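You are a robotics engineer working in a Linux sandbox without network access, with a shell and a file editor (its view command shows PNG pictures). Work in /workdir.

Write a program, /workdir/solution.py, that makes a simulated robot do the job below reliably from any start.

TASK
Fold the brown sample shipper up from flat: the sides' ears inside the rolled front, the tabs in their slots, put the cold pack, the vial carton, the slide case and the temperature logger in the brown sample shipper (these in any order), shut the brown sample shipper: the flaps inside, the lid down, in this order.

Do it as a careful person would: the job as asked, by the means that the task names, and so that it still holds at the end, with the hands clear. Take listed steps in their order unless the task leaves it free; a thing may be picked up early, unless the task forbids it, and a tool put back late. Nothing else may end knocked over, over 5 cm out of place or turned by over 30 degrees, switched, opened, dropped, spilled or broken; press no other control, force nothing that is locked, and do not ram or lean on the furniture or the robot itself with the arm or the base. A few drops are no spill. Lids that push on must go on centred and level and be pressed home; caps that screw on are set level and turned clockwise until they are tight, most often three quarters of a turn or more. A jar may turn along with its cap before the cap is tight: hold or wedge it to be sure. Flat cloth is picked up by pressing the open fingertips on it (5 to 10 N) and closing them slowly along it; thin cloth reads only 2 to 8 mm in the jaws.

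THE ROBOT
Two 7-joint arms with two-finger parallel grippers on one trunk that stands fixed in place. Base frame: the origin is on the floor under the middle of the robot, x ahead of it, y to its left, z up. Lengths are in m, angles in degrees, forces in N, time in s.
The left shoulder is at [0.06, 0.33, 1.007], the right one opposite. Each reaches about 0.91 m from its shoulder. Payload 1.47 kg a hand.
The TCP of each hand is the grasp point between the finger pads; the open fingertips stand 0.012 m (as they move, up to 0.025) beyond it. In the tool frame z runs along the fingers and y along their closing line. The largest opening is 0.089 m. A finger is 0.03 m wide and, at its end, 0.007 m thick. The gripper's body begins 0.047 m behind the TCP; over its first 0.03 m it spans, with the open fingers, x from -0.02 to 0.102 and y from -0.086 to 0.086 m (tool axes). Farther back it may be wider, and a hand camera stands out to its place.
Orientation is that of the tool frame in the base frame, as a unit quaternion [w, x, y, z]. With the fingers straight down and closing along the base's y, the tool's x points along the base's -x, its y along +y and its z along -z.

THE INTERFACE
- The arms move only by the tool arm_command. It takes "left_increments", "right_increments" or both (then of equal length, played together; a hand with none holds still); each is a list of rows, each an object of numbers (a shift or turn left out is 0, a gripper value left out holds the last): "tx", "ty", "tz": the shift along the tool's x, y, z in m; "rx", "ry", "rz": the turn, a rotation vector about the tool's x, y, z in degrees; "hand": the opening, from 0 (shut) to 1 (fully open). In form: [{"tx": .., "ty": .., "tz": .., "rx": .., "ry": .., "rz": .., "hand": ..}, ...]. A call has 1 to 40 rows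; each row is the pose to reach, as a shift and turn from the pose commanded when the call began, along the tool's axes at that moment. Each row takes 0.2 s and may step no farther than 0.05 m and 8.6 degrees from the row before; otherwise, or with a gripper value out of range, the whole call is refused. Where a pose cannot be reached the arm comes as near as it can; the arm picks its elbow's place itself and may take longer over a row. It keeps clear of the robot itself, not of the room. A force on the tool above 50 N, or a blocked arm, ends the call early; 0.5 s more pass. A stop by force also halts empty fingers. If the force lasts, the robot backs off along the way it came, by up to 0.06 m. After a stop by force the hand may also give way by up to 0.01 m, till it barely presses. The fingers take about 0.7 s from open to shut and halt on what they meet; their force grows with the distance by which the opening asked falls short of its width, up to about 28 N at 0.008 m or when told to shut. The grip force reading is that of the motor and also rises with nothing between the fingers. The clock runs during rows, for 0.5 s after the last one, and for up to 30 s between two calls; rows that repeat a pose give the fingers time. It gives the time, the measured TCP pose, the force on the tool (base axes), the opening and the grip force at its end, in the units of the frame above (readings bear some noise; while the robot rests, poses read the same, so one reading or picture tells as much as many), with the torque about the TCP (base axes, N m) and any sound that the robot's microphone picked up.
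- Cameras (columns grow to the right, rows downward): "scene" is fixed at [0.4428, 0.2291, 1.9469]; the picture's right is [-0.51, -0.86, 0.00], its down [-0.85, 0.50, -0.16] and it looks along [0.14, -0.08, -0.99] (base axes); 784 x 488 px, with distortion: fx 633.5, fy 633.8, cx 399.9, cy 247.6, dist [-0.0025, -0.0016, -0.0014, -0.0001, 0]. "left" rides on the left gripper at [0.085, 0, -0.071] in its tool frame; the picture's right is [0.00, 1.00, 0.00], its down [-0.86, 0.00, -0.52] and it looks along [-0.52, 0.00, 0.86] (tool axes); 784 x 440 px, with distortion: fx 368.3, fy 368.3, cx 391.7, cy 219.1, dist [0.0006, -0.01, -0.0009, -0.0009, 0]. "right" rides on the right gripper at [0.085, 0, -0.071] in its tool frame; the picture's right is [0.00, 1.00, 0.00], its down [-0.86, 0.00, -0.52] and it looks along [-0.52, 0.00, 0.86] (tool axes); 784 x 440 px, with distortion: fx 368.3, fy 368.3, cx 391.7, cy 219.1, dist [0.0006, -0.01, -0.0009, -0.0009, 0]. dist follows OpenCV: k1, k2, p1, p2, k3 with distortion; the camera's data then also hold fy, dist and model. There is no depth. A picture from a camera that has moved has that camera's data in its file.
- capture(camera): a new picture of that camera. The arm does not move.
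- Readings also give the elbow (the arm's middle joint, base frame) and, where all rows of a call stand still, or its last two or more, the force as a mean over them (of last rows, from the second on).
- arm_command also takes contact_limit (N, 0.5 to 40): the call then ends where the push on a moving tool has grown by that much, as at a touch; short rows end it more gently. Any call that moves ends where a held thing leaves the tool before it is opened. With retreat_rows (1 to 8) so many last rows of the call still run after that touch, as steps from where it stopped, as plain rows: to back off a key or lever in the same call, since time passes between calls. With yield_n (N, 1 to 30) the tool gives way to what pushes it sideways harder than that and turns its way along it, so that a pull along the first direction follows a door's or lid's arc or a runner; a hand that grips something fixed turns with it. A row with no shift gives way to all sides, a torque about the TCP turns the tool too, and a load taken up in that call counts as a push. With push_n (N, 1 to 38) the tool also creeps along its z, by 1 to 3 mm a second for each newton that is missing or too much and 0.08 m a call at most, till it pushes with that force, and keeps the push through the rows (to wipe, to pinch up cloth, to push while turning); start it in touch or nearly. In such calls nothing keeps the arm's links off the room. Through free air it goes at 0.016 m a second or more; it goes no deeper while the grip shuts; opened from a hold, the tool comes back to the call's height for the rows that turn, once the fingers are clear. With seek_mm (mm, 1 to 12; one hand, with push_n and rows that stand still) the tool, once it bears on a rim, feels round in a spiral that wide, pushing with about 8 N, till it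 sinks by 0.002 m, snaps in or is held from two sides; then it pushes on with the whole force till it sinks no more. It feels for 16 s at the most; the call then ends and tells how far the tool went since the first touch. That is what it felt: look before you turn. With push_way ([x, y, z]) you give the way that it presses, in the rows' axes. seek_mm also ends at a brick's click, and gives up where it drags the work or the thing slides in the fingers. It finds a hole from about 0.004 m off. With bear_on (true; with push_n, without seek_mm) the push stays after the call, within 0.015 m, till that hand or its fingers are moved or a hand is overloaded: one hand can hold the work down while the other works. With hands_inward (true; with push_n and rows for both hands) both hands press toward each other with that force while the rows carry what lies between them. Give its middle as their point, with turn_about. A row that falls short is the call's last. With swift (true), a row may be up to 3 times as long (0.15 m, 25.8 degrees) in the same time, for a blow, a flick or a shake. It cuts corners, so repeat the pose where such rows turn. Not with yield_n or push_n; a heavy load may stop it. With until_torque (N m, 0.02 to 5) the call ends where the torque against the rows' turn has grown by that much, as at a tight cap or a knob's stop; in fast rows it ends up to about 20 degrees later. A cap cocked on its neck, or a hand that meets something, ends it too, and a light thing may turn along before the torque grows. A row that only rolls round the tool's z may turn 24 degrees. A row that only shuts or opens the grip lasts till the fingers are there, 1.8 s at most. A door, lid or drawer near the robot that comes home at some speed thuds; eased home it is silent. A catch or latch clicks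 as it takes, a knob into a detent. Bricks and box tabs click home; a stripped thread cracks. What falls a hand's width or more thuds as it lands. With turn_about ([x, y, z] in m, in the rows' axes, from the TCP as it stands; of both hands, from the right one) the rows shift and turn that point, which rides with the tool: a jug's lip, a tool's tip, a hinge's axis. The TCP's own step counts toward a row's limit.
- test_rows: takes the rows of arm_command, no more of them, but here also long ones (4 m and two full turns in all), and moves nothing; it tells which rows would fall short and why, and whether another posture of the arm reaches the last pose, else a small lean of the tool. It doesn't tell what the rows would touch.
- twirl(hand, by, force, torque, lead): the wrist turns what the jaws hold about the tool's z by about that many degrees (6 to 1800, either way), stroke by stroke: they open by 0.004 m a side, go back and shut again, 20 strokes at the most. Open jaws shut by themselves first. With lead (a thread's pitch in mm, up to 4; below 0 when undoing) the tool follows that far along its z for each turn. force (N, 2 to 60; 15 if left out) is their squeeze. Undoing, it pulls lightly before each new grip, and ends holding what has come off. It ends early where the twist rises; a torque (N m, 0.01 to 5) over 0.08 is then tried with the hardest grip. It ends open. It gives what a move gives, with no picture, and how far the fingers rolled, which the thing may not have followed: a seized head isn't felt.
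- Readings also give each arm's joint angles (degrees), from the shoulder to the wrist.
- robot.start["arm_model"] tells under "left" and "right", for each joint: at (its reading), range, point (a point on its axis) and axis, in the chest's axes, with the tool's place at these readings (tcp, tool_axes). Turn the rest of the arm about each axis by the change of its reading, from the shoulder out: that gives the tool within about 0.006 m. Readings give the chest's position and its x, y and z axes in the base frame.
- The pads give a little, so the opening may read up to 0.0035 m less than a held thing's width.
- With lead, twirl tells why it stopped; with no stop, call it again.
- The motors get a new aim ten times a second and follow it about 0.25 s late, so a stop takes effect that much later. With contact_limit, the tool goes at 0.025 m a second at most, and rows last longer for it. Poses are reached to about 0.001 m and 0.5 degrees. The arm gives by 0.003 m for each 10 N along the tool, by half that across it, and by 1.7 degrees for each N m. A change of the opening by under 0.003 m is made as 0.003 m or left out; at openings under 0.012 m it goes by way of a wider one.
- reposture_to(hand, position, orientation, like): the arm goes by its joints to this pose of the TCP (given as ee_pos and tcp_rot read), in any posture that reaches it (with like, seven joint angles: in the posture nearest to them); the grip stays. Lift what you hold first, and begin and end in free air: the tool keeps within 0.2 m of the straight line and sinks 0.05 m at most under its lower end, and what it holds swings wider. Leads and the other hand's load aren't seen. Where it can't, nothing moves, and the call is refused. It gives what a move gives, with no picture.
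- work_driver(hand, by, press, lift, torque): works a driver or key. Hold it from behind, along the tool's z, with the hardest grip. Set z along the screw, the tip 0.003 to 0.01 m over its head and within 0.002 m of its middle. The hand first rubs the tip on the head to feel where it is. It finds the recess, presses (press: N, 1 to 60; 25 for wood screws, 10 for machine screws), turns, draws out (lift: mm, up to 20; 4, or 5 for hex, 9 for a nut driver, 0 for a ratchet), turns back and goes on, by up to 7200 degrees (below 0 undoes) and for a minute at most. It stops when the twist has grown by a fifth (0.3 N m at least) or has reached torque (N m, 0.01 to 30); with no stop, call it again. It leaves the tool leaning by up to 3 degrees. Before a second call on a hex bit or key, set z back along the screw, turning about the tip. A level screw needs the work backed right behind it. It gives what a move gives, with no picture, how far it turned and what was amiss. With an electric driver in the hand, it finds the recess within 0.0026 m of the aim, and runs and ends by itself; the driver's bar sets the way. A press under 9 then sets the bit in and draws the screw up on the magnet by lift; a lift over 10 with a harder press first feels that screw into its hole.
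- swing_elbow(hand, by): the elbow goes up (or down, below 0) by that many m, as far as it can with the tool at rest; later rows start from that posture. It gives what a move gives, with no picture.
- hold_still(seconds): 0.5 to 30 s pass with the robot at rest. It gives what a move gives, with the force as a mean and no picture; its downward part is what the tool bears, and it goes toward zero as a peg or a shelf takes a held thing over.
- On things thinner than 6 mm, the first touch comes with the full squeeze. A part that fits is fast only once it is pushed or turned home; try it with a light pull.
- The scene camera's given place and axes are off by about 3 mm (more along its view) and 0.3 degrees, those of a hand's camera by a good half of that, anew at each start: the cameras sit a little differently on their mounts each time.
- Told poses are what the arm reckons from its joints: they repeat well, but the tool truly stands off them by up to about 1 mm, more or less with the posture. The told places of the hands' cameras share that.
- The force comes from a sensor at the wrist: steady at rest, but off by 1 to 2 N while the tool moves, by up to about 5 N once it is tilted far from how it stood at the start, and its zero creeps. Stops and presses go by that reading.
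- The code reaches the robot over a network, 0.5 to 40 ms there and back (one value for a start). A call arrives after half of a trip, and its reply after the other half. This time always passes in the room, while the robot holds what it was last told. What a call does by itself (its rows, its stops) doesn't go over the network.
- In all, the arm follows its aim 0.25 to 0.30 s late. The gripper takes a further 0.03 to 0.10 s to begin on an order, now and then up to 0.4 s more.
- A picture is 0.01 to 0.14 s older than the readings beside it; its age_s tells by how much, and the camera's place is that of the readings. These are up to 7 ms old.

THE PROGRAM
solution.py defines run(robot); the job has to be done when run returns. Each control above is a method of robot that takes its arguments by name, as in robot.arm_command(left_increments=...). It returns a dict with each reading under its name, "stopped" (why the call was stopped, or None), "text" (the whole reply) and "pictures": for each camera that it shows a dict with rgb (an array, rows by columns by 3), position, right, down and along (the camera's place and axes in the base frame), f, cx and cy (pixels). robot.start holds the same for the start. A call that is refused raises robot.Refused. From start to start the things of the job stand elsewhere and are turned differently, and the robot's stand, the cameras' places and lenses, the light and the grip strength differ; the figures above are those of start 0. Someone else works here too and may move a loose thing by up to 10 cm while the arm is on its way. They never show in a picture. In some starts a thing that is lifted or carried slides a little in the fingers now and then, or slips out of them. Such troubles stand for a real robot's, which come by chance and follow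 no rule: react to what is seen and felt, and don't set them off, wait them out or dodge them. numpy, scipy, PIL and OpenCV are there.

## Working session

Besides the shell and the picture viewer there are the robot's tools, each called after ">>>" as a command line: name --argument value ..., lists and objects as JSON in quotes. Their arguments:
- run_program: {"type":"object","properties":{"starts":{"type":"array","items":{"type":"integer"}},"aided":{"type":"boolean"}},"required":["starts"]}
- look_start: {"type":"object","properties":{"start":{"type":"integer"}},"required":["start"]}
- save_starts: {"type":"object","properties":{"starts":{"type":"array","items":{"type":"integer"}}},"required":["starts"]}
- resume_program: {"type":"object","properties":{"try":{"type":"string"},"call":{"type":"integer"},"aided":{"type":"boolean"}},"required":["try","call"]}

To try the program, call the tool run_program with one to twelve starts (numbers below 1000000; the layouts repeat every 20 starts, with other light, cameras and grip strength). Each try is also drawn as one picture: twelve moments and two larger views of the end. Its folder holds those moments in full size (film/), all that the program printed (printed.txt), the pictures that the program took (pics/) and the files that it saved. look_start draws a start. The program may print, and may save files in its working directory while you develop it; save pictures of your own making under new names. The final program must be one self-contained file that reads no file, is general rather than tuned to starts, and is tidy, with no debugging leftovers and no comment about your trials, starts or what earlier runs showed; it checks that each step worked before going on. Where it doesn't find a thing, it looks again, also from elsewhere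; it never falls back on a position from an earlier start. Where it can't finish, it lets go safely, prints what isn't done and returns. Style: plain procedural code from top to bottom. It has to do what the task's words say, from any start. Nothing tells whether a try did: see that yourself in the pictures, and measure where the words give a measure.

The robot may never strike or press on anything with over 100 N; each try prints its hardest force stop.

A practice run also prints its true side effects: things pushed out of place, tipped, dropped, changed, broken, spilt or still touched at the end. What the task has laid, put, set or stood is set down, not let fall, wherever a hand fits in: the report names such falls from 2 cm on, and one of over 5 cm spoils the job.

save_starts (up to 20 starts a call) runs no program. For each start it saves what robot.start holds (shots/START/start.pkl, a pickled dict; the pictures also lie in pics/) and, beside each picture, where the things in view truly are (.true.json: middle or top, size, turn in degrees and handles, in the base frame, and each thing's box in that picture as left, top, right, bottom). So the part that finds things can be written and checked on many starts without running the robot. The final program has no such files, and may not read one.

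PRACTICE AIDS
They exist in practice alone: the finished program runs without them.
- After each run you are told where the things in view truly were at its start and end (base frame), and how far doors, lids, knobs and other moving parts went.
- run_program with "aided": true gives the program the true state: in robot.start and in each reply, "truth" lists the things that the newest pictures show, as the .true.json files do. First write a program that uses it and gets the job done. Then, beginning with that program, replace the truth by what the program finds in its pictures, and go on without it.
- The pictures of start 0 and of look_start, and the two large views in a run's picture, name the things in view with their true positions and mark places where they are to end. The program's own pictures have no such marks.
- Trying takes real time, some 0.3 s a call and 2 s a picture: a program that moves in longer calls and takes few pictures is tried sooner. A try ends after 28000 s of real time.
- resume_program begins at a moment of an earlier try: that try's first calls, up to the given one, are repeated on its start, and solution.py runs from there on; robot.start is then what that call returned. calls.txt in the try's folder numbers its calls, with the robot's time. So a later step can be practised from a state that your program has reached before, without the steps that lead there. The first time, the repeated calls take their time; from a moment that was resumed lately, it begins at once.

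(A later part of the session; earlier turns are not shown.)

```bash
cd /workdir && ls && cat core.py
```

```text
an1.py
an2.py
build.py
core.py
dbg.py
dev.py
e1.py
e2.py
e3.py
e4.py
e5.py
e6.py
e7.py
e8.py
e9.py
fold.py
j1.py
j2.py
lay.py
lib0.py
lib1.py
lid.py
load.py
pics
runs
sheet.py
shots
solution.py
start0
v
import re

import cv2
import numpy as np
from scipy.spatial.transform import Rotation

X, Y, Z = U, V, W = np.eye(3)
DOWN = np.diag([-1.0, 1.0, -1.0])
SHOULDER = {'left': np.array([60.0, 330.0, 1007.0]), 'right': np.array([60.0, -330.0, 1007.0])}
OTHER = {'left': 'right', 'right': 'left'}
REACH, FULL_REACH = 610.0, 638.0
OPEN = 89.0
TABLE = 850.0
S = {}


class Trouble(Exception):
    """A step did not work."""


def sind(a):
    return np.sin(np.radians(a))


def cosd(a):
    return np.cos(np.radians(a))


def vec(*a):
    return np.array(a, float)


def unit(a):
    return np.asarray(a, float) / np.linalg.norm(a)


def rot(axis, degrees):
    return Rotation.from_rotvec(unit(axis) * np.radians(degrees)).as_matrix()


def axes(z, x):
    z = unit(z)
    x = unit(np.asarray(x, float) - z * (z @ x))
    return np.column_stack([x, np.cross(z, x), z])


def tip_z(gap):
    """How far the fingertips stand beyond the TCP at this opening."""
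    return np.sqrt(55.0 ** 2 - (gap / 2 - 9) ** 2) - 29.6


TIP = vec(0, 0, tip_z(0))
NOSE = vec(-15, 0, tip_z(0))


def measured(hand):
    w, x, y, z = S['reading'][hand + '_tcp_rot']
    return np.array(S['reading'][hand + '_ee_pos']) * 1000, Rotation.from_quat([x, y, z, w]).as_matrix()


def force(hand):
    """Force on the tool in the shipper's axes."""
    return S['turn'].T @ S['reading'][hand + '_ft_force']


def opening(hand):
    return S['reading'][hand + '_grip_width'] * 1000


def lean_and_yaw(hand, R):
    """Splits an orientation into its lean and a yaw within the range of this arm's wrist."""
    z = R[:, 2]
    axis = np.cross(-Z, z)
    size = np.linalg.norm(axis)
    lean = axis / size * np.arctan2(size, -z[2]) if size > 1e-9 else np.zeros(3)
    x = Rotation.from_rotvec(-lean).apply(R[:, 0])
    yaw = np.degrees(np.arctan2(-x[1], -x[0]))
    return lean, (yaw + 45) % 360 - 45 if hand == 'left' else 45 - (45 - yaw) % 360


def between(hand, a, b, t):
    (lean_a, yaw_a), (lean_b, yaw_b) = lean_and_yaw(hand, a[1]), lean_and_yaw(hand, b[1])
    lean = Rotation.from_rotvec(lean_a + (lean_b - lean_a) * t).as_matrix()
    return a[0] + (b[0] - a[0]) * t, lean @ rot(Z, yaw_a + (yaw_b - yaw_a) * t) @ DOWN


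def rows_needed(hand, a, b, step, turn):
    way = [between(hand, a, b, t)[1] for t in np.linspace(0, 1, 9)]
    angle = 8 * max(np.degrees(Rotation.from_matrix(p.T @ q).magnitude()) for p, q in zip(way, way[1:]))
    return max(np.linalg.norm(b[0] - a[0]) / step, angle / turn)


def move(ways, step=40.0, turn=8.0, carrying=False, **options):
    """Takes each hand through its poses (position, orientation, opening or None); true if it ended at a touch."""
    ways = {hand: way if isinstance(way, list) else [way] for hand, way in ways.items()}
    rows, legs, last = {hand: [] for hand in ways}, [], dict(S['aim'])
    for i in range(max(len(way) for way in ways.values())):
        goal = {hand: way[min(i, len(way) - 1)] for hand, way in ways.items()}
        n = int(np.ceil(max(1, max(rows_needed(hand, last[hand], goal[hand], step, turn) for hand in ways) - 1e-6)))
        legs += [i] * n
        for hand in ways:
            rows[hand] += [between(hand, last[hand], goal[hand], j / n) + (goal[hand][2],) for j in range(1, n + 1)]
            last[hand] = goal[hand]
    for first in range(0, len(legs), 40):
        call = {}
        for hand in ways:
            p0, R0 = S['aim'][hand]
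            call[hand + '_increments'] = []
            for p, R, gap in rows[hand][first:first + 40]:
                numbers = np.r_[R0.T @ (p - p0) / 1000, np.degrees(Rotation.from_matrix(R0.T @ R).as_rotvec())]
                row = dict(zip(('tx', 'ty', 'tz', 'rx', 'ry', 'rz'), numbers.tolist()))
                if gap is not None:
                    row['hand'] = float(np.clip(gap / OPEN, 0, 1))
                call[hand + '_increments'].append(row)
                S['aim'][hand] = (p, R)
        reply = S['reading'] = S['robot'].arm_command(**call, **options)
        heard(reply, ways, options)  #DBG
        stopped = reply['stopped'] or ''
        short = [hand for hand in ways if any(hand + ' hand out of reach' in key for key in reply)]
        for hand in OTHER if stopped else short:
            S['aim'][hand] = measured(hand)
        if 'left the tool' in stopped and not carrying:
            row = re.search(r'row (\d+)', stopped)
            leg = legs[min(first + int(row.group(1)) - 1, len(legs) - 1) if row else first]
            return move({hand: way[min(leg, len(way) - 1):] for hand, way in ways.items()}, step, turn, **options)
        if stopped and 'contact_limit' in options and 'left the tool' not in stopped:
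            return True
        if stopped:
            raise Trouble(stopped)
        if short:
            raise Trouble('the %s hand cannot reach' % short[0])
    return False


def wait(seconds):
    S['reading'] = S['robot'].hold_still(seconds=seconds)
    note(S['reading'])  #DBG


def to_base(point):
    return S['origin'] + S['turn'] @ np.asarray(point, float)


def to_box(point):
    return S['turn'].T @ (np.asarray(point, float) - S['origin'])


def pose(point, R, local=TIP, gap=None):
    """The pose that puts a point of the tool at a point of the shipper's frame; R is in the shipper's axes."""
    R = S['turn'] @ R
    return to_base(point) - R @ np.asarray(local, float), R, gap


def where(hand, local):
    p, R = measured(hand)
    return to_box(p + R @ local)


def shifted(hand, by, gap=None):
    p, R = S['aim'][hand]
    return p + S['turn'] @ np.asarray(by, float), R, gap


def toward_shoulder(hand, point):
    return unit((to_box(SHOULDER[hand]) - point) * vec(1, 1, 0))


def stretch(hand, p, R):
    """How far the wrist is from the shoulder in this pose."""
    d = p - 247 * R[:, 2] - SHOULDER[hand]
    along = d @ R[:, 2]
    return np.hypot(along, np.sqrt(d @ d - along ** 2) - 76)


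def lean_for_reach(hand, points, R, way):
    """The least lean of the hand's top along way that brings the wrist within reach at all these points."""
    for angle in range(0, 41, 2):
        if all(stretch(hand, *pose(point, rot(np.cross(W, way), angle) @ R)[:2]) < REACH for point in points):
            break
    return rot(np.cross(W, way), angle)


def in_reach(hand, goal, limit=REACH):
    """A pose in free air, drawn toward the shoulder as far as the arm needs."""
    p, R, gap = goal
    while stretch(hand, p, R) > limit:
        p = p + 5 * unit((SHOULDER[hand] - p) * vec(1, 1, 0))
    return p, R, gap
```

```bash
cd /workdir && cat fold.py && cat j1.py && cat dbg.py && cat build.py
```

```text
def press(hand, way, newtons, zero):
    """Bears down along way until the tool feels that much from below."""
    for _ in range(6):
        missing = newtons - (force(hand)[2] - zero)
        if missing < 1.5:
            return
        move({hand: shifted(hand, way * min(0.5 * missing + 0.5, 8))}, step=4)


def hold(hand, u, v, away, lean, newtons, high=130):
    """Presses the shipper on the table with the shut fingertips, the hand leaning along away."""
    R = axes(-W * cosd(lean) - unit(away) * sind(lean), -unit(away))
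    move({hand: [in_reach(hand, pose((u, v, high), R, NOSE, 0)), pose((u, v, 8), R, NOSE)]})
    zero = force(hand)[2]
    if not move({hand: pose((u, v, -3), R, NOSE)}, contact_limit=3):
        raise Trouble('the holding hand met nothing')
    press(hand, -W + 0.25 * toward_shoulder(hand, vec(u, v, 0)), newtons, zero)
    st('hold')  #DBG


def let_go(hand, up=60):
    p, R = measured(hand)
    move({hand: (p + 3 * Z, R, None)}, step=8)
    move({hand: in_reach(hand, (p + up * Z, R, None))})


def edge_pose(panel, d, w):
    """The shut hand with its narrow face d out from a panel's crease and its tip w above the table."""
    return pose(panel['hinge'] + panel['out'] * d + W * w, panel['R'], panel['nose'], 0)


def edge_place(hand, panel):
    p = where(hand, panel['nose']) - panel['hinge']
    return p @ panel['out'], p[2]


def flat_panel(u, v, out, width, R=None):
    """A panel that lies flat, with the hand's orientation and the corner of the fingertips that meets its edge."""
    R = axes(-W, out) if R is None else R
    nose = TIP + vec(-15 * np.sign(R[:, 0] @ out), -5 * np.sign(np.round(R[2, 1], 2)), 0)
    return {'hinge': vec(u, v, 0), 'out': out, 'width': width, 'R': R, 'nose': nose}


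def lift_edge(hand, panel, rise, newtons=17):
    """Presses on a flat panel's edge and carries it up by rise, so that the crease keeps a bend."""
    holder, out, width = OTHER[hand], panel['out'], panel['width']
    outward = -out @ toward_shoulder(hand, panel['hinge'] + out * width)
    for attempt in range(4):
        move({hand: [edge_pose(panel, width + 6, 30), edge_pose(panel, width + 6, 4)]})
        zero = force(hand)
        w = 0
        while w > -4 and force(hand)[2] - zero[2] < 2.5 and edge_place(hand, panel)[1] > -1.5:
            w -= 2
            move({hand: edge_pose(panel, width + 6, w)}, step=3)
        floor = edge_place(hand, panel)[1]
        if floor < -1.5:
            w, floor = w - floor - 0.3, -0.3
            move({hand: edge_pose(panel, width + 6, w)})
        panel['floor'], d, push, braced, more = floor, width + 2, 0, 0, 4
        for _ in range(8):
            brace = max(0, min(12, 3 + 0.6 * push) - braced)
            d, w, braced = d - more, w - 0.4 * more * max(0, outward), braced + brace
            move({hand: edge_pose(panel, d, w), holder: shifted(holder, out * brace)}, step=2.5)
            felt, (edge, high) = force(hand) - zero, edge_place(hand, panel)
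            push = felt @ out
            st('push', round(d, 1), round(w, 1), round(edge, 1), round(high, 1), round(floor, 1))  #DBG
            more = np.clip((newtons + 1 - push) * 0.5 + 0.1 * felt[2] * max(0, -outward), 0, 5)
            w += np.clip(floor - high + 0.4 * (felt[2] - 3), -2, 3)
            if (push > newtons - 2 and felt[2] < 5) or edge < width - 12:
                break
        for step in range(10):
            a = np.degrees(np.arcsin(max(0, high - floor) / width))
            ahead = a + (5 if step == 0 else 8)
            d -= width * (cosd(a) - cosd(ahead)) + np.clip((newtons - push) * 0.5, -1, 3)
            w += width * (sind(ahead) - sind(a))
            move({hand: edge_pose(panel, d, w)}, step=4)
            push = (force(hand) - zero) @ out
            st('lift', round(edge_place(hand, panel)[1], 1))  #DBG
            if push < 3:
                break
            edge, high = edge_place(hand, panel)
            edge += width - np.sqrt(width ** 2 - (high - floor) ** 2)
            if high - floor > rise:
                wait(1.5)
                break
        panel['hinge'] = panel['hinge'] + out * (edge - width)
        move({hand: edge_pose(panel, width + 9, 25), holder: shifted(holder, out * -0.6 * braced)})
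        if push >= 3:
            return
    raise Trouble('a panel slips off the finger')


def crease(hand, panel, angle, dwell, aside):
    """Raises a flat panel by its edge and folds it over by angle, while the other hand holds the card."""
    width = panel['width']

    def arc(a):
        s, c, push = sind(a), cosd(a), np.interp(a, [20, 60], [6, 3])
        if a <= 90:
            return edge_pose(panel, width * c + 1.5 * s - push, 1.5 + width * s - 1.5 * c - np.interp(a, [50, 85], [7, 10]))
        r = width - 9
        return edge_pose(panel, r * c + (1.5 - push) * s, 1.5 + r * s - (1.5 - push) * c)

    move({hand: in_reach(hand, edge_pose(panel, width + 7, 70))})
    for attempt in range(3):
        lift_edge(hand, panel, 0.42 * width)
        panel['hinge'] = panel['hinge'] + aside
        move({hand: [edge_pose(panel, width + 9, 17), edge_pose(panel, width + 8, max(panel['floor'], 0) + 1)]})
        st('free')  #DBG
        zero = force(hand)
        move({hand: arc(10)}, step=4)
        st('in')  #DBG
        move({hand: [arc(a) for a in (18, 27, 36, 45)]})
        st('45')  #DBG
        if (force(hand) - zero) @ panel['out'] > 2:
            break
        panel['hinge'] = panel['hinge'] - aside
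        move({hand: edge_pose(panel, width + 9, 35)})
    else:
        raise Trouble('a panel does not come up')
    move({hand: [arc(a) for a in np.linspace(45, angle, 11)[1:]]})
    st('max', np.array(edge_place(hand, panel)))  #DBG
    if dwell:
        wait(dwell)
    move({hand: [arc(a) for a in (120, 95) if a < angle] + [edge_pose(panel, width * 0.5, width + 2), in_reach(hand, edge_pose(panel, width * 0.5, 90))]})
    st('rest')  #DBG


def bend_ear(hand, su, sv, camera):
    """Swings an ear of a raised side in and far past its place, so that it rests square."""
    up, inward, along = vec(su * sind(12), 0, cosd(12)), vec(-su * cosd(12), 0, sind(12)), sv * V
    root = vec(su * 76.5, sv * 88.3, 1.5) + 13 * up
    R = axes(-W, camera)
    R = lean_for_reach(hand, [root + vec(su * u, sv * v, 30) for u, v in ((30, 35), (-30, 25), (-45, -15), (-20, -40))], R, toward_shoulder(hand, root)) @ R
    outline = np.array([(x, y * side, z) for x in (-15, 15) for side in (-1, 1) for y, z in ((5, 0), (12, -7), (13, -18))]) @ R.T

    def arc(a, r=33, high=0):
        normal = inward * cosd(a) - along * sind(a)
        return pose(root + r * (along * cosd(a) + inward * sind(a)) - normal * (1.5 + max(outline @ normal)) + W * (high + max(0, -5 - min(outline[:, 2]))), R, TIP, 0)

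    move({hand: [in_reach(hand, arc(-20, 38, 80)), arc(-20, 38, 45), arc(-20, 38, 4)]})
    move({hand: [arc(a) for a in (0, 20, 40, 60, 80, 100, 115, 130, 145, 157, 168)]})
    st('ear')  #DBG
    wait(3)
    move({hand: [arc(140), arc(110), arc(75), arc(65, 38), arc(65, 38, 70)]})
    st('ear rest')  #DBG


def chain(a, b, c, s):
    """The point (v, w) on the inner wall's outside, s from its crease, at these angles of the front's creases."""
    v = -91.5 - 45 * cosd(a) - 6.8 * cosd(a + b) - s * cosd(a + b + c) - 1.5 * sind(a + b + c)
    w = 1.5 + 45 * sind(a) + 6.8 * sind(a + b) + s * sind(a + b + c) - 1.5 * cosd(a + b + c)
    return v, w


def curl_front(u):
    """Lifts the front's end off the table and curls it up, so that its three creases keep a bend."""
    panel = flat_panel(u, -136.5, -V, 49 if abs(u) < 9 else 51.5)

    def nose(v, w):
        return edge_pose(panel, -136.5 - v, w)

    move({'right': in_reach('right', edge_pose(panel, 57, 70))})
    lift_edge('right', panel, 29, 16)
    move({'right': edge_pose(panel, panel['width'] + 6, panel['floor'] + 0.5)})
    st('free')  #DBG
    for a, b, c, s, push, low in ((3, 10, 7, 42, 4, 10), (12, 18, 18, 42, 4, 10), (24, 24, 20, 42, 3, 10), (36, 30, 20, 32, 2, 0), (48, 34, 20, 32, 2, 0), (60, 36, 20, 32, 2, 0), (68, 36, 20, 32, 2, 0)):
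        v, w = chain(a, b, c, s)
        move({'right': nose(v + push, w - low)}, step=10)
        st('curl', a, b)  #DBG
    wait(3)
    move({'right': [nose(-135, 72), nose(-175, 70), in_reach('right', nose(-175, 110))]})
    st('free')  #DBG


def square_sides():
    """Draws both sides upright with the left fingers on the back ears, and holds the shipper down by them."""
    R = axes(-W, V)

    def tips(w, gap):
        return pose((0, 87, w), R, (0, 0, tip_z(gap)), gap)

    move({'left': [tips(110, 89), tips(57, 89)]})
    zero = force('left')[2]
    for w, gap in ((50, 89), (47, 82), (44, 75), (41, 69), (38, 63)):
        move({'left': tips(w, gap)})
        st('sq', w, opening('left'))  #DBG
    press('left', -W, 12, zero)
    st('sq')  #DBG


def roll_front():
    """Stands the front wall up, rolls the inner wall over the ears and pinches the tabs into their slots."""
    tilt = lean_for_reach('right', [vec(0, -70, 60)], axes(-W, U), -U)
    corner = -15 if tilt[2, 2] < 0.999 else 0

    def finger(v, w, lean, gap):
        R = rot(U, lean) @ tilt @ axes(-W, U)
        return pose((0, v, w), R, (corner, -gap / 2, tip_z(gap)), gap)

    move({'right': [in_reach('right', finger(-195, 100, 30, 0)), finger(-185, 45, 30, 0)]})
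    for a, b, c, gap in ((40, 25, 12, 0), (55, 32, 18, 0), (70, 38, 20, 0), (84, 42, 20, 14), (89, 54, 20, 28), (90, 68, 20, 40)):
        v, w = chain(a, b, c, 30)
        move({'right': finger(v - np.interp(b, [42, 68], [5, 0]), w, np.interp(b, [40, 88], [30, 22]), gap)}, step=8)
        st('B', a, b, round(v), round(w))  #DBG
    for c, s, lean in ((26, 32, 22), (40, 32, 18), (54, 32, 12), (66, 34, 6), (76, 39, 0)):
        v, w = chain(90, 80, c, s)
        move({'right': finger(v, w, lean, (v + 93.5) / cosd(lean))}, step=5, turn=4)
        st('C', c, opening('right'), S['reading']['right_gripper_force'])  #DBG
        if force('right')[2] > 18:
            raise Trouble('the inner wall jams')
    move({'right': finger(-71, 10, 0, 23)})
    st('low', opening('right'), S['reading']['right_gripper_force'])  #DBG
    p, R, gap = finger(-85, 10, 0, 0)
    move({'right': (p, R, 0)})
    st('g', opening('right'), S['reading']['right_gripper_force'])  #DBG
    for dz in (2, 2, -2, -2, -2):
        move({'right': shifted('right', dz * W)})
        st('dz', dz, opening('right'))  #DBG
    cap('right')  #DBG
    move({'right': shifted('right', (0, 0, 0), 36)})
    st('open')  #DBG
    let_go('right', 100)
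    st('up')  #DBG
def air(hand, *goals):
    move({hand: [in_reach(hand, pose(point, axes(-W, camera), gap=0)) for point, camera in goals]})
def job():
    air('left', ((-130, 60, 200), -U))
    hold('right', 25, -15, -V, 40, 27); boxset()
    crease('left', flat_panel(-76.5, -10, -U, 44.5), 142, 4, 30 * V); boxset()
    bend_ear('left', -1, 1, -U)
    air('left', ((-50, 170, 130), -U), ((110, 150, 130), -U))
    let_go('right', 20); boxset()
    hold('right', -30, -35, -V, 40, 27, high=20); boxset()
    crease('left', flat_panel(76.5, -15, U, 44.5, rot(U, -30) @ axes(-W, -U)), 142, 4, 25 * V); boxset()
    bend_ear('left', 1, 1, -U)
    air('left', ((0, 150, 170), -V))
    let_go('right', 100)
    air('right', ((40, -200, 160), -V)); boxset()
    hold('left', 0, 35, V, 30, 24); boxset()
    bend_ear('right', 1, -1, -V)
    air('right', ((0, -170, 130), -V))
    bend_ear('right', -1, -1, -V); boxset()
    curl_front(0); boxset()
    let_go('left', 110); boxset()
    square_sides(); boxset()
    roll_front()
    let_go('left'); wait(3); st('free')
import json
np.set_printoptions(precision=1, suppress=True, linewidth=200)
SHORT = {'left side':'LS','right side':'RS','left front ear':'LFe','right front ear':'RFe','left back ear':'LBe','right back ear':'RBe','front wall':'FW','wall top':'WT','inner wall':'IW','back wall':'BW','lid':'LID','left lid wing':'LW','right lid wing':'RW','lid flap':'FL'}
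TR = {}
def log(*a):
    with open('log.txt', 'a') as f: print(*a, file=f)
def note(r):
    t = r.get('truth')
    if t:
        for th in (t['things'] if isinstance(t, dict) else t): TR[th['name']] = dict(th, t=r.get('t', -1))
def heard(r, ways, options):
    note(r)
    known = ('stopped', 'text', 't', 'pictures', 'truth', 'chest position', 'chest axes')
    extra = {k: r[k] for k in r if k not in known and not k.startswith(('left_', 'right_')) and 'joints allow' not in k}
    if extra and not all(k.startswith('stopped in row') for k in extra): log('   EXTRA', r['t'], extra)
    if r['stopped'] and 'contact_limit' not in options: log('   STOP', r['stopped'])
    with open('log.jsonl', 'a') as f:
        f.write(json.dumps({k: r[k] for k in r if k.startswith(('left_', 'right_')) or k == 't'} | {'aim_' + h: [S['aim'][h][0].tolist(), S['aim'][h][1].tolist()] for h in OTHER}) + '\n')
def st(*tag):
    now = S['reading']['t']
    a = {n[21:]: t for n, t in TR.items() if 'shipper' in n and 'now' in t}
    t = TR.get('brown sample shipper')
    d = (np.round(to_box(np.array(t['centre']) * 1000)), round(t['yaw'] - np.degrees(np.arctan2(S['turn'][1, 0], S['turn'][0, 0])), 1), t['tilt']) if t else ()
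    old = S.setdefault('shown', {})
    new = {k: round(a[k]['now']) for k in SHORT if k in a and (abs(a[k]['now'] - old.get(k, 0)) > 1.5 or tag == ('end',))}
    old.update(new)
    short = lambda v: '(' + ' '.join('%.0f' % x for x in v) + ')'
    log('%5.1f' % now, *tag, 'L' + short(force('left')), 'R' + short(force('right')), ' '.join('%s=%d%s' % (SHORT[k], new[k], '' if a[k]['t'] >= now - 0.01 else '?') for k in new), *(('|', short(d[0][:2]), d[1], d[2] or '') if d and (np.abs(d[0][:2]).max() > 1.5 or abs(d[1]) > 1.2 or d[2]) else ()))
def boxset():
    t = TR['brown sample shipper']
    S['origin'] = vec(t['centre'][0] * 1000, t['centre'][1] * 1000, TABLE); S['turn'] = rot(Z, t['yaw'])
def cap(c):
    r = S['robot'].capture(camera=c); note(r); return r['pictures'][c]
def begin(robot):
    S['robot'] = robot; S['reading'] = robot.start; S['aim'] = {h: measured(h) for h in OTHER}; note(robot.start)
    if 'brown sample shipper' not in TR: cap('scene')
    boxset()
def run(robot):
    begin(robot)
    try: job()
    except Trouble as e:
        print('FAIL', e); log('FAIL', e, [(k, S['reading'][k]) for k in S['reading'] if 'joint a' in k or 'reach' in k or 'ee_pos' in k])
    cap('left'); cap('right'); cap('scene'); st('end')
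import sys
open('solution.py','w').write(''.join(open(f).read() for f in ['core.py','dbg.py']+sys.argv[1:]))
```

```bash
cd /workdir && cat load.py && cat lid.py && cat j2.py && cat dev.py
```

```text
ITEMS = {
    'cold pack': {'size': (75, 45, 17), 'place': (-27, 35)},
    'vial carton': {'size': (52, 36, 22), 'place': (32, 46)},
    'slide case': {'size': (82, 30, 17), 'place': (32, -28)},
    'temperature logger': {'size': (60, 32, 16), 'place': (-30, -39)},
}


def park(hand):
    """Takes a hand up and back, out of the other's way."""
    p, R = S['aim'][hand]
    side = 1 if hand == 'left' else -1
    rest = vec(290, 320 * side, 1130)
    if np.linalg.norm(p - rest) > 5:
        move({hand: [in_reach(hand, (vec(p[0], p[1], max(p[2], 1000)), R, None)), (rest, rot(Z, 80 * side) @ DOWN, None)]})


def grip_pose(name, centre, along, lean, gap, high=0):
    """The pose that holds an item by its long sides, with the hand's top leaning away from the camera's side."""
    R = rot(np.cross(along, W), lean) @ axes(-W, along)
    point = centre + W * (5 + 15 * abs(sind(lean)) + high) + along * 5 * sind(lean)
    return pose(point, R, (0, 0, tip_z(ITEMS[name]['size'][1])), gap)


def wrist_room(hand, R):
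    """How many degrees this orientation is from the ends of the wrist's range."""
    yaw = lean_and_yaw(hand, R)[1] * (1 if hand == 'left' else -1)
    return min(yaw, 315 - yaw)


def plan_grip(name, centre, along, goal):
    """The hand, the least lean and the camera's side at both ends that reach an item and its goal."""
    plans = []
    for hand in OTHER:
        for lean in range(-15, 31, 5):
            for here in (along, -along):
                for there in (V, -V):
                    ends = [grip_pose(name, point, way, lean, 0, high) for point, way, high in ((centre, here, 10), (goal, there, 60))]
                    far = max(stretch(hand, p, R) for p, R, _ in ends)
                    if far < FULL_REACH and all(wrist_room(hand, R) > 0 for _, R, _ in ends):
                        yaws = [lean_and_yaw(hand, R)[1] for _, R, _ in ends]
                        cost = abs(lean) + 0.03 * (np.ptp(yaws) + np.abs(yaws).max()) + 4 * (hand == 'left') + 0.3 * max(0, far - REACH)
                        plans.append((cost, hand, lean, here, there))
    return min(plans, key=lambda plan: plan[0])[1:] if plans else None


def load_item(name):
    length, width, height = ITEMS[name]['size']
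    goal = vec(*ITEMS[name]['place'], 3)
    centre, along = find_item(name)
    hand, lean, here, there = plan_grip(name, centre, along, goal)
    log(name, hand, lean)  #DBG
    park(OTHER[hand])

    def at(point, way, high, gap=None):
        return in_reach(hand, grip_pose(name, point, way, lean, gap, high), FULL_REACH)

    move({hand: [at(centre, here, 90, width + 12), at(centre, here, 30)]})
    move({hand: at(centre, here, 0)}, step=15)
    move({hand: at(centre, here, 0, width - 9)})
    st('grip', opening(hand))  #DBG
    move({hand: [at(centre, here, 10), at(centre, here, 65), at(goal, there, 60), at(goal, there, 12)]}, carrying=True)
    move({hand: at(goal, there, -4)}, carrying=True, contact_limit=3)
    st('down', opening(hand), where(hand, vec(0, 0, tip_z(width))))  #DBG
    move({hand: shifted(hand, (0, 0, 0), width + 6)})
    move({hand: at(goal, there, 70)}, step=20)
    st('put', to_box(np.array(TR[name]['centre']) * 1000), TR[name]['yaw'])  #DBG


def side_pose(side, v, high, gap, tilt=0):
    """The right fingers astride a side; tilt turns them with the shipper about its front edge."""
    R = rot(U, 30) @ axes(-W, -V)
    return pose(vec(0, -93, 0) + rot(U, tilt) @ (vec(76.5 * side, 93 + v, 28) - high * R[:, 2]), rot(U, tilt) @ R, (0, 0, tip_z(3)), gap)


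def take_side(side, v):
    move({'right': [in_reach('right', side_pose(side, v, 100, 26)), side_pose(side, v, 35, 26), side_pose(side, v, 0, 26)]})
    move({'right': side_pose(side, v, 0, 0)})
    st('side', opening('right'))  #DBG


def slide_shipper():
    """Draws the shipper to the right, square to the robot, where both hands have room at the lid."""
    take_side(-1, 0)
    S['origin'], S['turn'] = vec(S['origin'][0], max(S['origin'][1] - 300, -100), TABLE), np.eye(3)
    move({'right': side_pose(-1, 0, 0, 0)}, step=15, turn=2)
    move({'right': side_pose(-1, 0, 0, 26)})
    move({'right': in_reach('right', side_pose(-1, 0, 70, 26))})
    st('slid')  #DBG


def lid_axes(a):
    """The lid's hinge, its direction and its outer normal when it has swung by a from flat."""
    wall = min(90, max(0.6 * a, a - 11))
    return vec(0, 91.5 + 45 * cosd(wall), 1.5 + 45 * sind(wall)), vec(0, cosd(a), sind(a)), vec(0, sind(a), -cosd(a))


def lid_pose(a):
    """The shut left fingers behind the lid."""
    hinge, along, normal = lid_axes(a)
    R = rot(U, -42) @ axes(-W, -V)
    if a < 50:
        return pose(hinge + 173 * along + 1.5 * normal, R, TIP + vec(15, 0, -22), 0)
    return pose(hinge + 151 * along + normal * (1.5 + 15 * abs(R[:, 0] @ normal)), R, TIP, 0)


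def straddle_pose(a, edge, depth, push=0):
    """One left finger on the lid, the other beside its near wing: edge out from the middle and depth under the lid."""
    hinge, along, normal = lid_axes(a)
    lean = np.degrees(np.arcsin((depth + 1.5) / OPEN))
    R = rot(U, max(-46, a - 180)) @ rot(V, -lean) @ axes(-W, -V)
    point = hinge + 136 * along + (OPEN * cosd(lean) - edge) * U + normal * (1.5 + 15 * abs(R[:, 0] @ normal) - push)
    return pose(point, R, (0, np.sign(R[0, 1]) * OPEN / 2, tip_z(OPEN)), OPEN)


def far_wing_pose(a, edge, depth):
    """The shut right fingers beside the far wing: edge out from the middle and depth under the lid."""
    hinge, along, normal = lid_axes(a)
    R = rot(V, 3) @ axes(-W, U)
    R = lean_for_reach('right', [vec(120, -20, 130)], R, -V) @ R
    deepest = min(R @ vec(0, y * side, z) @ normal for side in (-1, 1) for y, z in ((5, 0), (12, -7)))
    return pose(hinge + 138 * along + edge * U - normal * (depth + deepest), R, NOSE, 0)


def raise_lid():
    take_side(1, 15)
    R = rot(U, -40) @ axes(-W, -V)
    move({'left': [pose((0, 360, 120), R, TIP, 0), pose((0, 345, 13), R, TIP, 0)]})
    move({'right': side_pose(1, 15, 0, 0, 7)}, step=6, turn=2)
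    st('tilt', TR['brown sample shipper lid flap']['centre'])  #DBG
    move({'left': pose((0, 295, 13), R, TIP, 0)}, step=15)
    move({'right': side_pose(1, 15, 0, 0), 'left': lid_pose(12)}, step=6, turn=2)
    move({'right': side_pose(1, 15, 0, 16)})
    move({'right': side_pose(1, -45, 0, 16)}, step=20)
    move({'right': side_pose(1, -45, 0, 0)})
    st('regrip')  #DBG
    move({'left': [lid_pose(a) for a in (20, 30, 40, 49, 60, 70, 80, 90, 100)]}, step=20)
    move({'left': [straddle_pose(105, 110, -1.5), straddle_pose(110, 110, -1.5), straddle_pose(120, 105, 35), straddle_pose(134, 105, 35)]}, step=15)
    st('lid')  #DBG
    wait(3)
    move({'right': side_pose(1, -45, 0, 20)})
    move({'right': side_pose(1, -45, 40, 20)}, step=15)
    move({'right': [shifted('right', (65, -10, 10), 0), far_wing_pose(134, 125, 35), far_wing_pose(134, 105, 35)]})
    st('free')  #DBG
    cap('left'); cap('right'); cap('scene')  #DBG


def tuck_wings():
    def both(a, edge, depth, squeeze):
        return {'left': straddle_pose(a, edge - 3 - squeeze, depth), 'right': far_wing_pose(a, edge - squeeze, depth)}

    for fold, squeeze in ((46, 0), (57, 0.5), (68, 1), (79, 2), (90, 3)):
        move(both(134, 71.5 + 37 * cosd(fold) + 1.5 * sind(fold), 6 + 37 * sind(fold), squeeze), step=3)
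        st('fold', fold)  #DBG
    for a in (140, 146, 152, 158):
        move(both(a, 73, 43, 3), step=8)
        st('lower', a)  #DBG
    move(both(158, 88, 43, 0), step=5)
    st('off')  #DBG
    move({'right': in_reach('right', shifted('right', (15, 0, 60)))})
    park('right'); cap('scene'); st('parked')


def press_lid():
    for a in (163, 168, 172, 176, 180):
        move({'left': straddle_pose(a, 92, 15)}, step=6)
        st('lid', a)  #DBG
    for push in (3, 6):
        move({'left': straddle_pose(180, 92, 15, push)})
        st('push', push)  #DBG
    wait(4)
    let_go('left', 100); st('up')
    park('left'); cap('scene'); st('free'); wait(20); cap('scene'); st('free')
def job():
    cap('scene'); boxset()
    raise_lid()
    tuck_wings()
    press_lid()
import numpy as np, cv2, json, pickle
from PIL import Image
def load(f):
    c=json.load(open(f.replace('.png','.json'))); c['rgb']=np.array(Image.open(f).convert('RGB')); return c
def project(c,P):
    d=np.asarray(P,float)-np.array(c['position'])
    z=d@np.array(c['along']); x=d@np.array(c['right'])/z; y=d@np.array(c['down'])/z
    k1,k2,p1,p2,k3=c.get('dist',[0]*5); r2=x*x+y*y; r2=np.minimum(r2,4); g=1+k1*r2+k2*r2*r2+k3*r2**3
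    u=x*g+2*p1*x*y+p2*(r2+2*x*x); v=y*g+p1*(r2+2*y*y)+2*p2*x*y
    u=np.where(z>0.01,u,1e3)
    return np.stack([c['f']*u+c['cx'],c.get('fy',c['f'])*v+c['cy']],-1)
def ortho(c,o,yaw,z,ur,vr,res):
    # rows: u (box x) downward; columns: v (box y) to the right
    u=np.arange(ur[0],ur[1],res); v=np.arange(vr[0],vr[1],res)
    U,V=np.meshgrid(u,v,indexing='ij'); a=np.radians(yaw)
    P=np.stack([o[0]+U*np.cos(a)-V*np.sin(a),o[1]+U*np.sin(a)+V*np.cos(a),np.full(U.shape,z)],-1)
    px=project(c,P).astype(np.float32)
    return cv2.remap(c['rgb'],px[...,0],px[...,1],cv2.INTER_CUBIC)
def grid(im,ur,vr,res,stepm=0.02):
    im=im.copy()
    for u in np.arange(np.ceil(ur[0]/stepm)*stepm,ur[1],stepm):
        r=int(round((u-ur[0])/res)); im[r:r+1,::4]=(0,0,255); cv2.putText(im,'%d'%round(u*1000),(2,r-2),0,0.4,(255,255,0))
    for v in np.arange(np.ceil(vr[0]/stepm)*stepm,vr[1],stepm):
        r=int(round((v-vr[0])/res)); im[::4,r:r+1]=(0,0,255); cv2.putText(im,'%d'%round(v*1000),(r+2,12),0,0.4,(255,255,0))
    return im
def truth(i):
    T={}
    for c in ['scene','left','right']:
        for t in json.load(open(f'shots/{i}/pics/000_{c}.true.json'))['things']: T[t['name']]=t
    return T
def start(i): return pickle.load(open(f'shots/{i}/start.pkl','rb'))
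```

```bash
cd /workdir && ls runs | tail -20 && ls runs/034_start13 && cat runs/034_start13/log.txt && tail -40 runs/034_start13/solution.py 2>/dev/null | head -60
```

```text
027_start19
028_start0
028_start13
028_start19
029_start0
029_start13
029_start4
030_start13
031_start13
032_start13
033_start13
034_start13
035_start4
036_start13
037_start13
038_start13
039_start13
040_start13
041_start13
042_start13
calls.txt
film
film.png
log.jsonl
log.txt
pics
printed.txt
solution.py
220.6 above [-63.6 -85.6  54.3] L(-0 0 0) R(0 -0 4) LS=92 RS=92 RFe=90 LBe=94 RBe=95 FW=90 WT=69 IW=111
221.9 light 11.299999999999999 2.5 L(-0 0 0) R(0 -0 -0) LS=88 RS=88 WT=66
222.7 dz [-63.5 -85.4  50.4] 10.7 L(-1 -0 1) R(0 0 -0) 
223.4 dz [-63.1 -85.9  49.4] 10.7 L(-1 0 6) R(1 -0 -0) 
224.1 dz [-63.1 -85.9  48.9] 10.7 L(-3 -1 13) R(1 -1 -0) WT=70 IW=108
224.9 dz [-62.7 -85.6  48.9] 10.7 L(-7 1 21) R(1 -1 -0) 
225.6 dz [-62.6 -86.   48.8] 10.7 L(-11 3 30) R(2 -1 -0) 
226.6 shut [-62.5 -85.5  48.3] 9.6 L(-10 4 28) R(3 -3 -0) WT=75 IW=105
   EXTRA 227.9 {'heard': 'click, click'}
227.9 light [-62.1 -85.5  46.7] 11.6 L(-7 3 25) R(-0 -1 -0) WT=90 IW=91 | (2 -0) 0.0 1
228.8 left off L(-0 0 0) R(0 0 -0)  | (-2 0) -1.0 
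229.8 open L(-0 0 0) R(-0 -0 -0)  | (-2 0) -1.0 
233.1 up L(-0 0 0) R(0 -0 -0)  | (-2 0) -1.0 
236.6 free L(-0 0 0) R(0 -0 -0)  | (-2 0) -1.0 
236.6 end L(-0 0 0) R(0 -0 -0) LS=89? RS=89? LFe=90? RFe=90? LBe=94? RBe=95? FW=89? WT=89? IW=90? BW=0? LID=0? | (-2 0) -1.0 
        if force('right')[2] > 18:
            raise Trouble('the inner wall jams')
    move({'right': finger(-71, 10, 0, 23)})
    st('low', opening('right'), S['reading']['right_gripper_force'])  #DBG
    p, R, gap = finger(-85, 10, 0, 0)
    move({'right': (p, R, 0)})
    st('g', opening('right'), S['reading']['right_gripper_force'])  #DBG
    for dz in (2, 2, -2, -2, -2):
        move({'right': shifted('right', dz * W)})
        st('dz', dz, opening('right'))  #DBG
    cap('right')  #DBG
    move({'right': shifted('right', (0, 0, 0), 36)})
    st('open')  #DBG
    let_go('right', 100)
    st('up')  #DBG
def job():
    let_go('left', 70)
    R = rot(U, -10) @ rot(V, -30) @ axes(-W, -U)
    corner = TIP + vec(15, 0, 0)
    move({'left': [pose((-62, 0, 130), R, corner, 0), pose((-62, -70, 75), R, corner), pose((-62, -85.5, 56), R, corner)]})
    st('above', where('left', corner))
    move({'right': shifted('right', (0, 0, 0), 10)})
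    st('light', opening('right'), S['reading']['right_gripper_force'])
    for i in range(12):
        move({'left': shifted('left', -4 * W)})
        st('dz', where('left', corner), opening('right'))
        if force('left')[2] > 22 or where('left', corner)[2] < 45: break
    move({'right': shifted('right', (0, 0, 0), 0)})
    st('shut', where('left', corner), opening('right'))
    cap('right')
    move({'right': shifted('right', (0, 0, 0), 12)})
    st('light', where('left', corner), opening('right'))
    p, R = measured('left')
    move({'left': (p - 60 * R[:, 2], R, None)}); st('left off')
    move({'right': shifted('right', (0, 0, 0), 36)})
    st('open')
    move({'right': shifted('right', (0, 20, 0), 80)})
    let_go('right', 100)
    st('up')
    wait(3); st('free')
```

```bash
cd /workdir && cat runs/031_start13/log.txt | cut -c1-150 | tail -75
```

```text
196.8 B 40 25 -137 65 L(-1 0 7) R(0 -1 -0) LS=92 RS=92 LFe=93 RFe=90 LBe=94 RBe=95 FW=52 WT=4 IW=18
198.1 B 55 32 -111 75 L(-1 0 7) R(0 -1 -0) FW=68 IW=20
199.3 B 70 38 -88 75 L(-1 -0 7) R(1 -1 0) FW=82 WT=6 IW=23
200.2 B 84 42 -68 70 L(-1 -1 8) R(1 -2 2) FW=91 WT=13 IW=32
201.2 B 89 54 -59 61 L(-1 0 7) R(0 -4 6) LBe=97 RBe=98 WT=23 IW=39 | (0 3) 0.0 
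202.1 B 90 68 -55 52 L(-0 0 7) R(1 -1 4) WT=43 | (0 3) 0.0 
203.3 C 26 44.4 0.7 L(-1 0 7) R(0 -2 4) WT=64 | (0 3) 0.0 
204.5 C 40 39.699999999999996 1.1 L(-1 0 7) R(0 -1 4) WT=68 IW=46 | (0 3) 0.0 
205.5 C 54 33.9 1.0 L(-1 -0 7) R(-0 0 5) WT=72 IW=55 | (0 3) 0.0 
206.4 C 66 29.9 1.6 L(-1 -1 7) R(1 3 2) FW=89 IW=69 | (0 3) 0.0 
207.4 C 76 26.4 1.4 L(-1 -1 8) R(-0 2 3) WT=76 IW=78 | (0 3) 0.0 
208.1 low 24.1 1.5 L(-1 -0 7) R(0 2 2) LFe=91 IW=86 | (0 3) 0.0 
209.4 g 9.299999999999999 22.3 L(-0 -0 7) R(-0 0 4) WT=70 IW=110 | (0 3) 0.0 
210.1 dz 2 9.299999999999999 L(-1 -1 7) R(0 2 -1)  | (0 3) 0.0 
210.9 dz 2 9.299999999999999 L(-1 -0 7) R(-1 -1 -2)  | (0 2) 0.0 1
211.6 dz -2 9.299999999999999 L(-0 0 7) R(-0 -2 -1)  | (0 3) 0.0 
212.3 dz -2 9.299999999999999 L(-0 -0 7) R(-0 -2 -0)  | (0 3) 0.0 
213.1 dz -2 9.299999999999999 L(-0 -0 7) R(-0 -2 3)  | (0 3) 0.0 
214.1 open L(-0 -0 7) R(0 1 0) WT=64 IW=96 | (0 3) 0.0 
216.0 up L(0 -0 6) R(-0 -0 -1) LBe=93 RBe=95 FW=52 WT=41 IW=63
222.5 free L(-0 -0 -0) R(0 -0 -0) LS=80 RS=79
222.5 end L(-0 -0 -0) R(0 -0 -0) LS=80? RS=79? LFe=90? RFe=89? LBe=93? RBe=95? FW=52? WT=41? IW=63? BW=0? LID=0?
```

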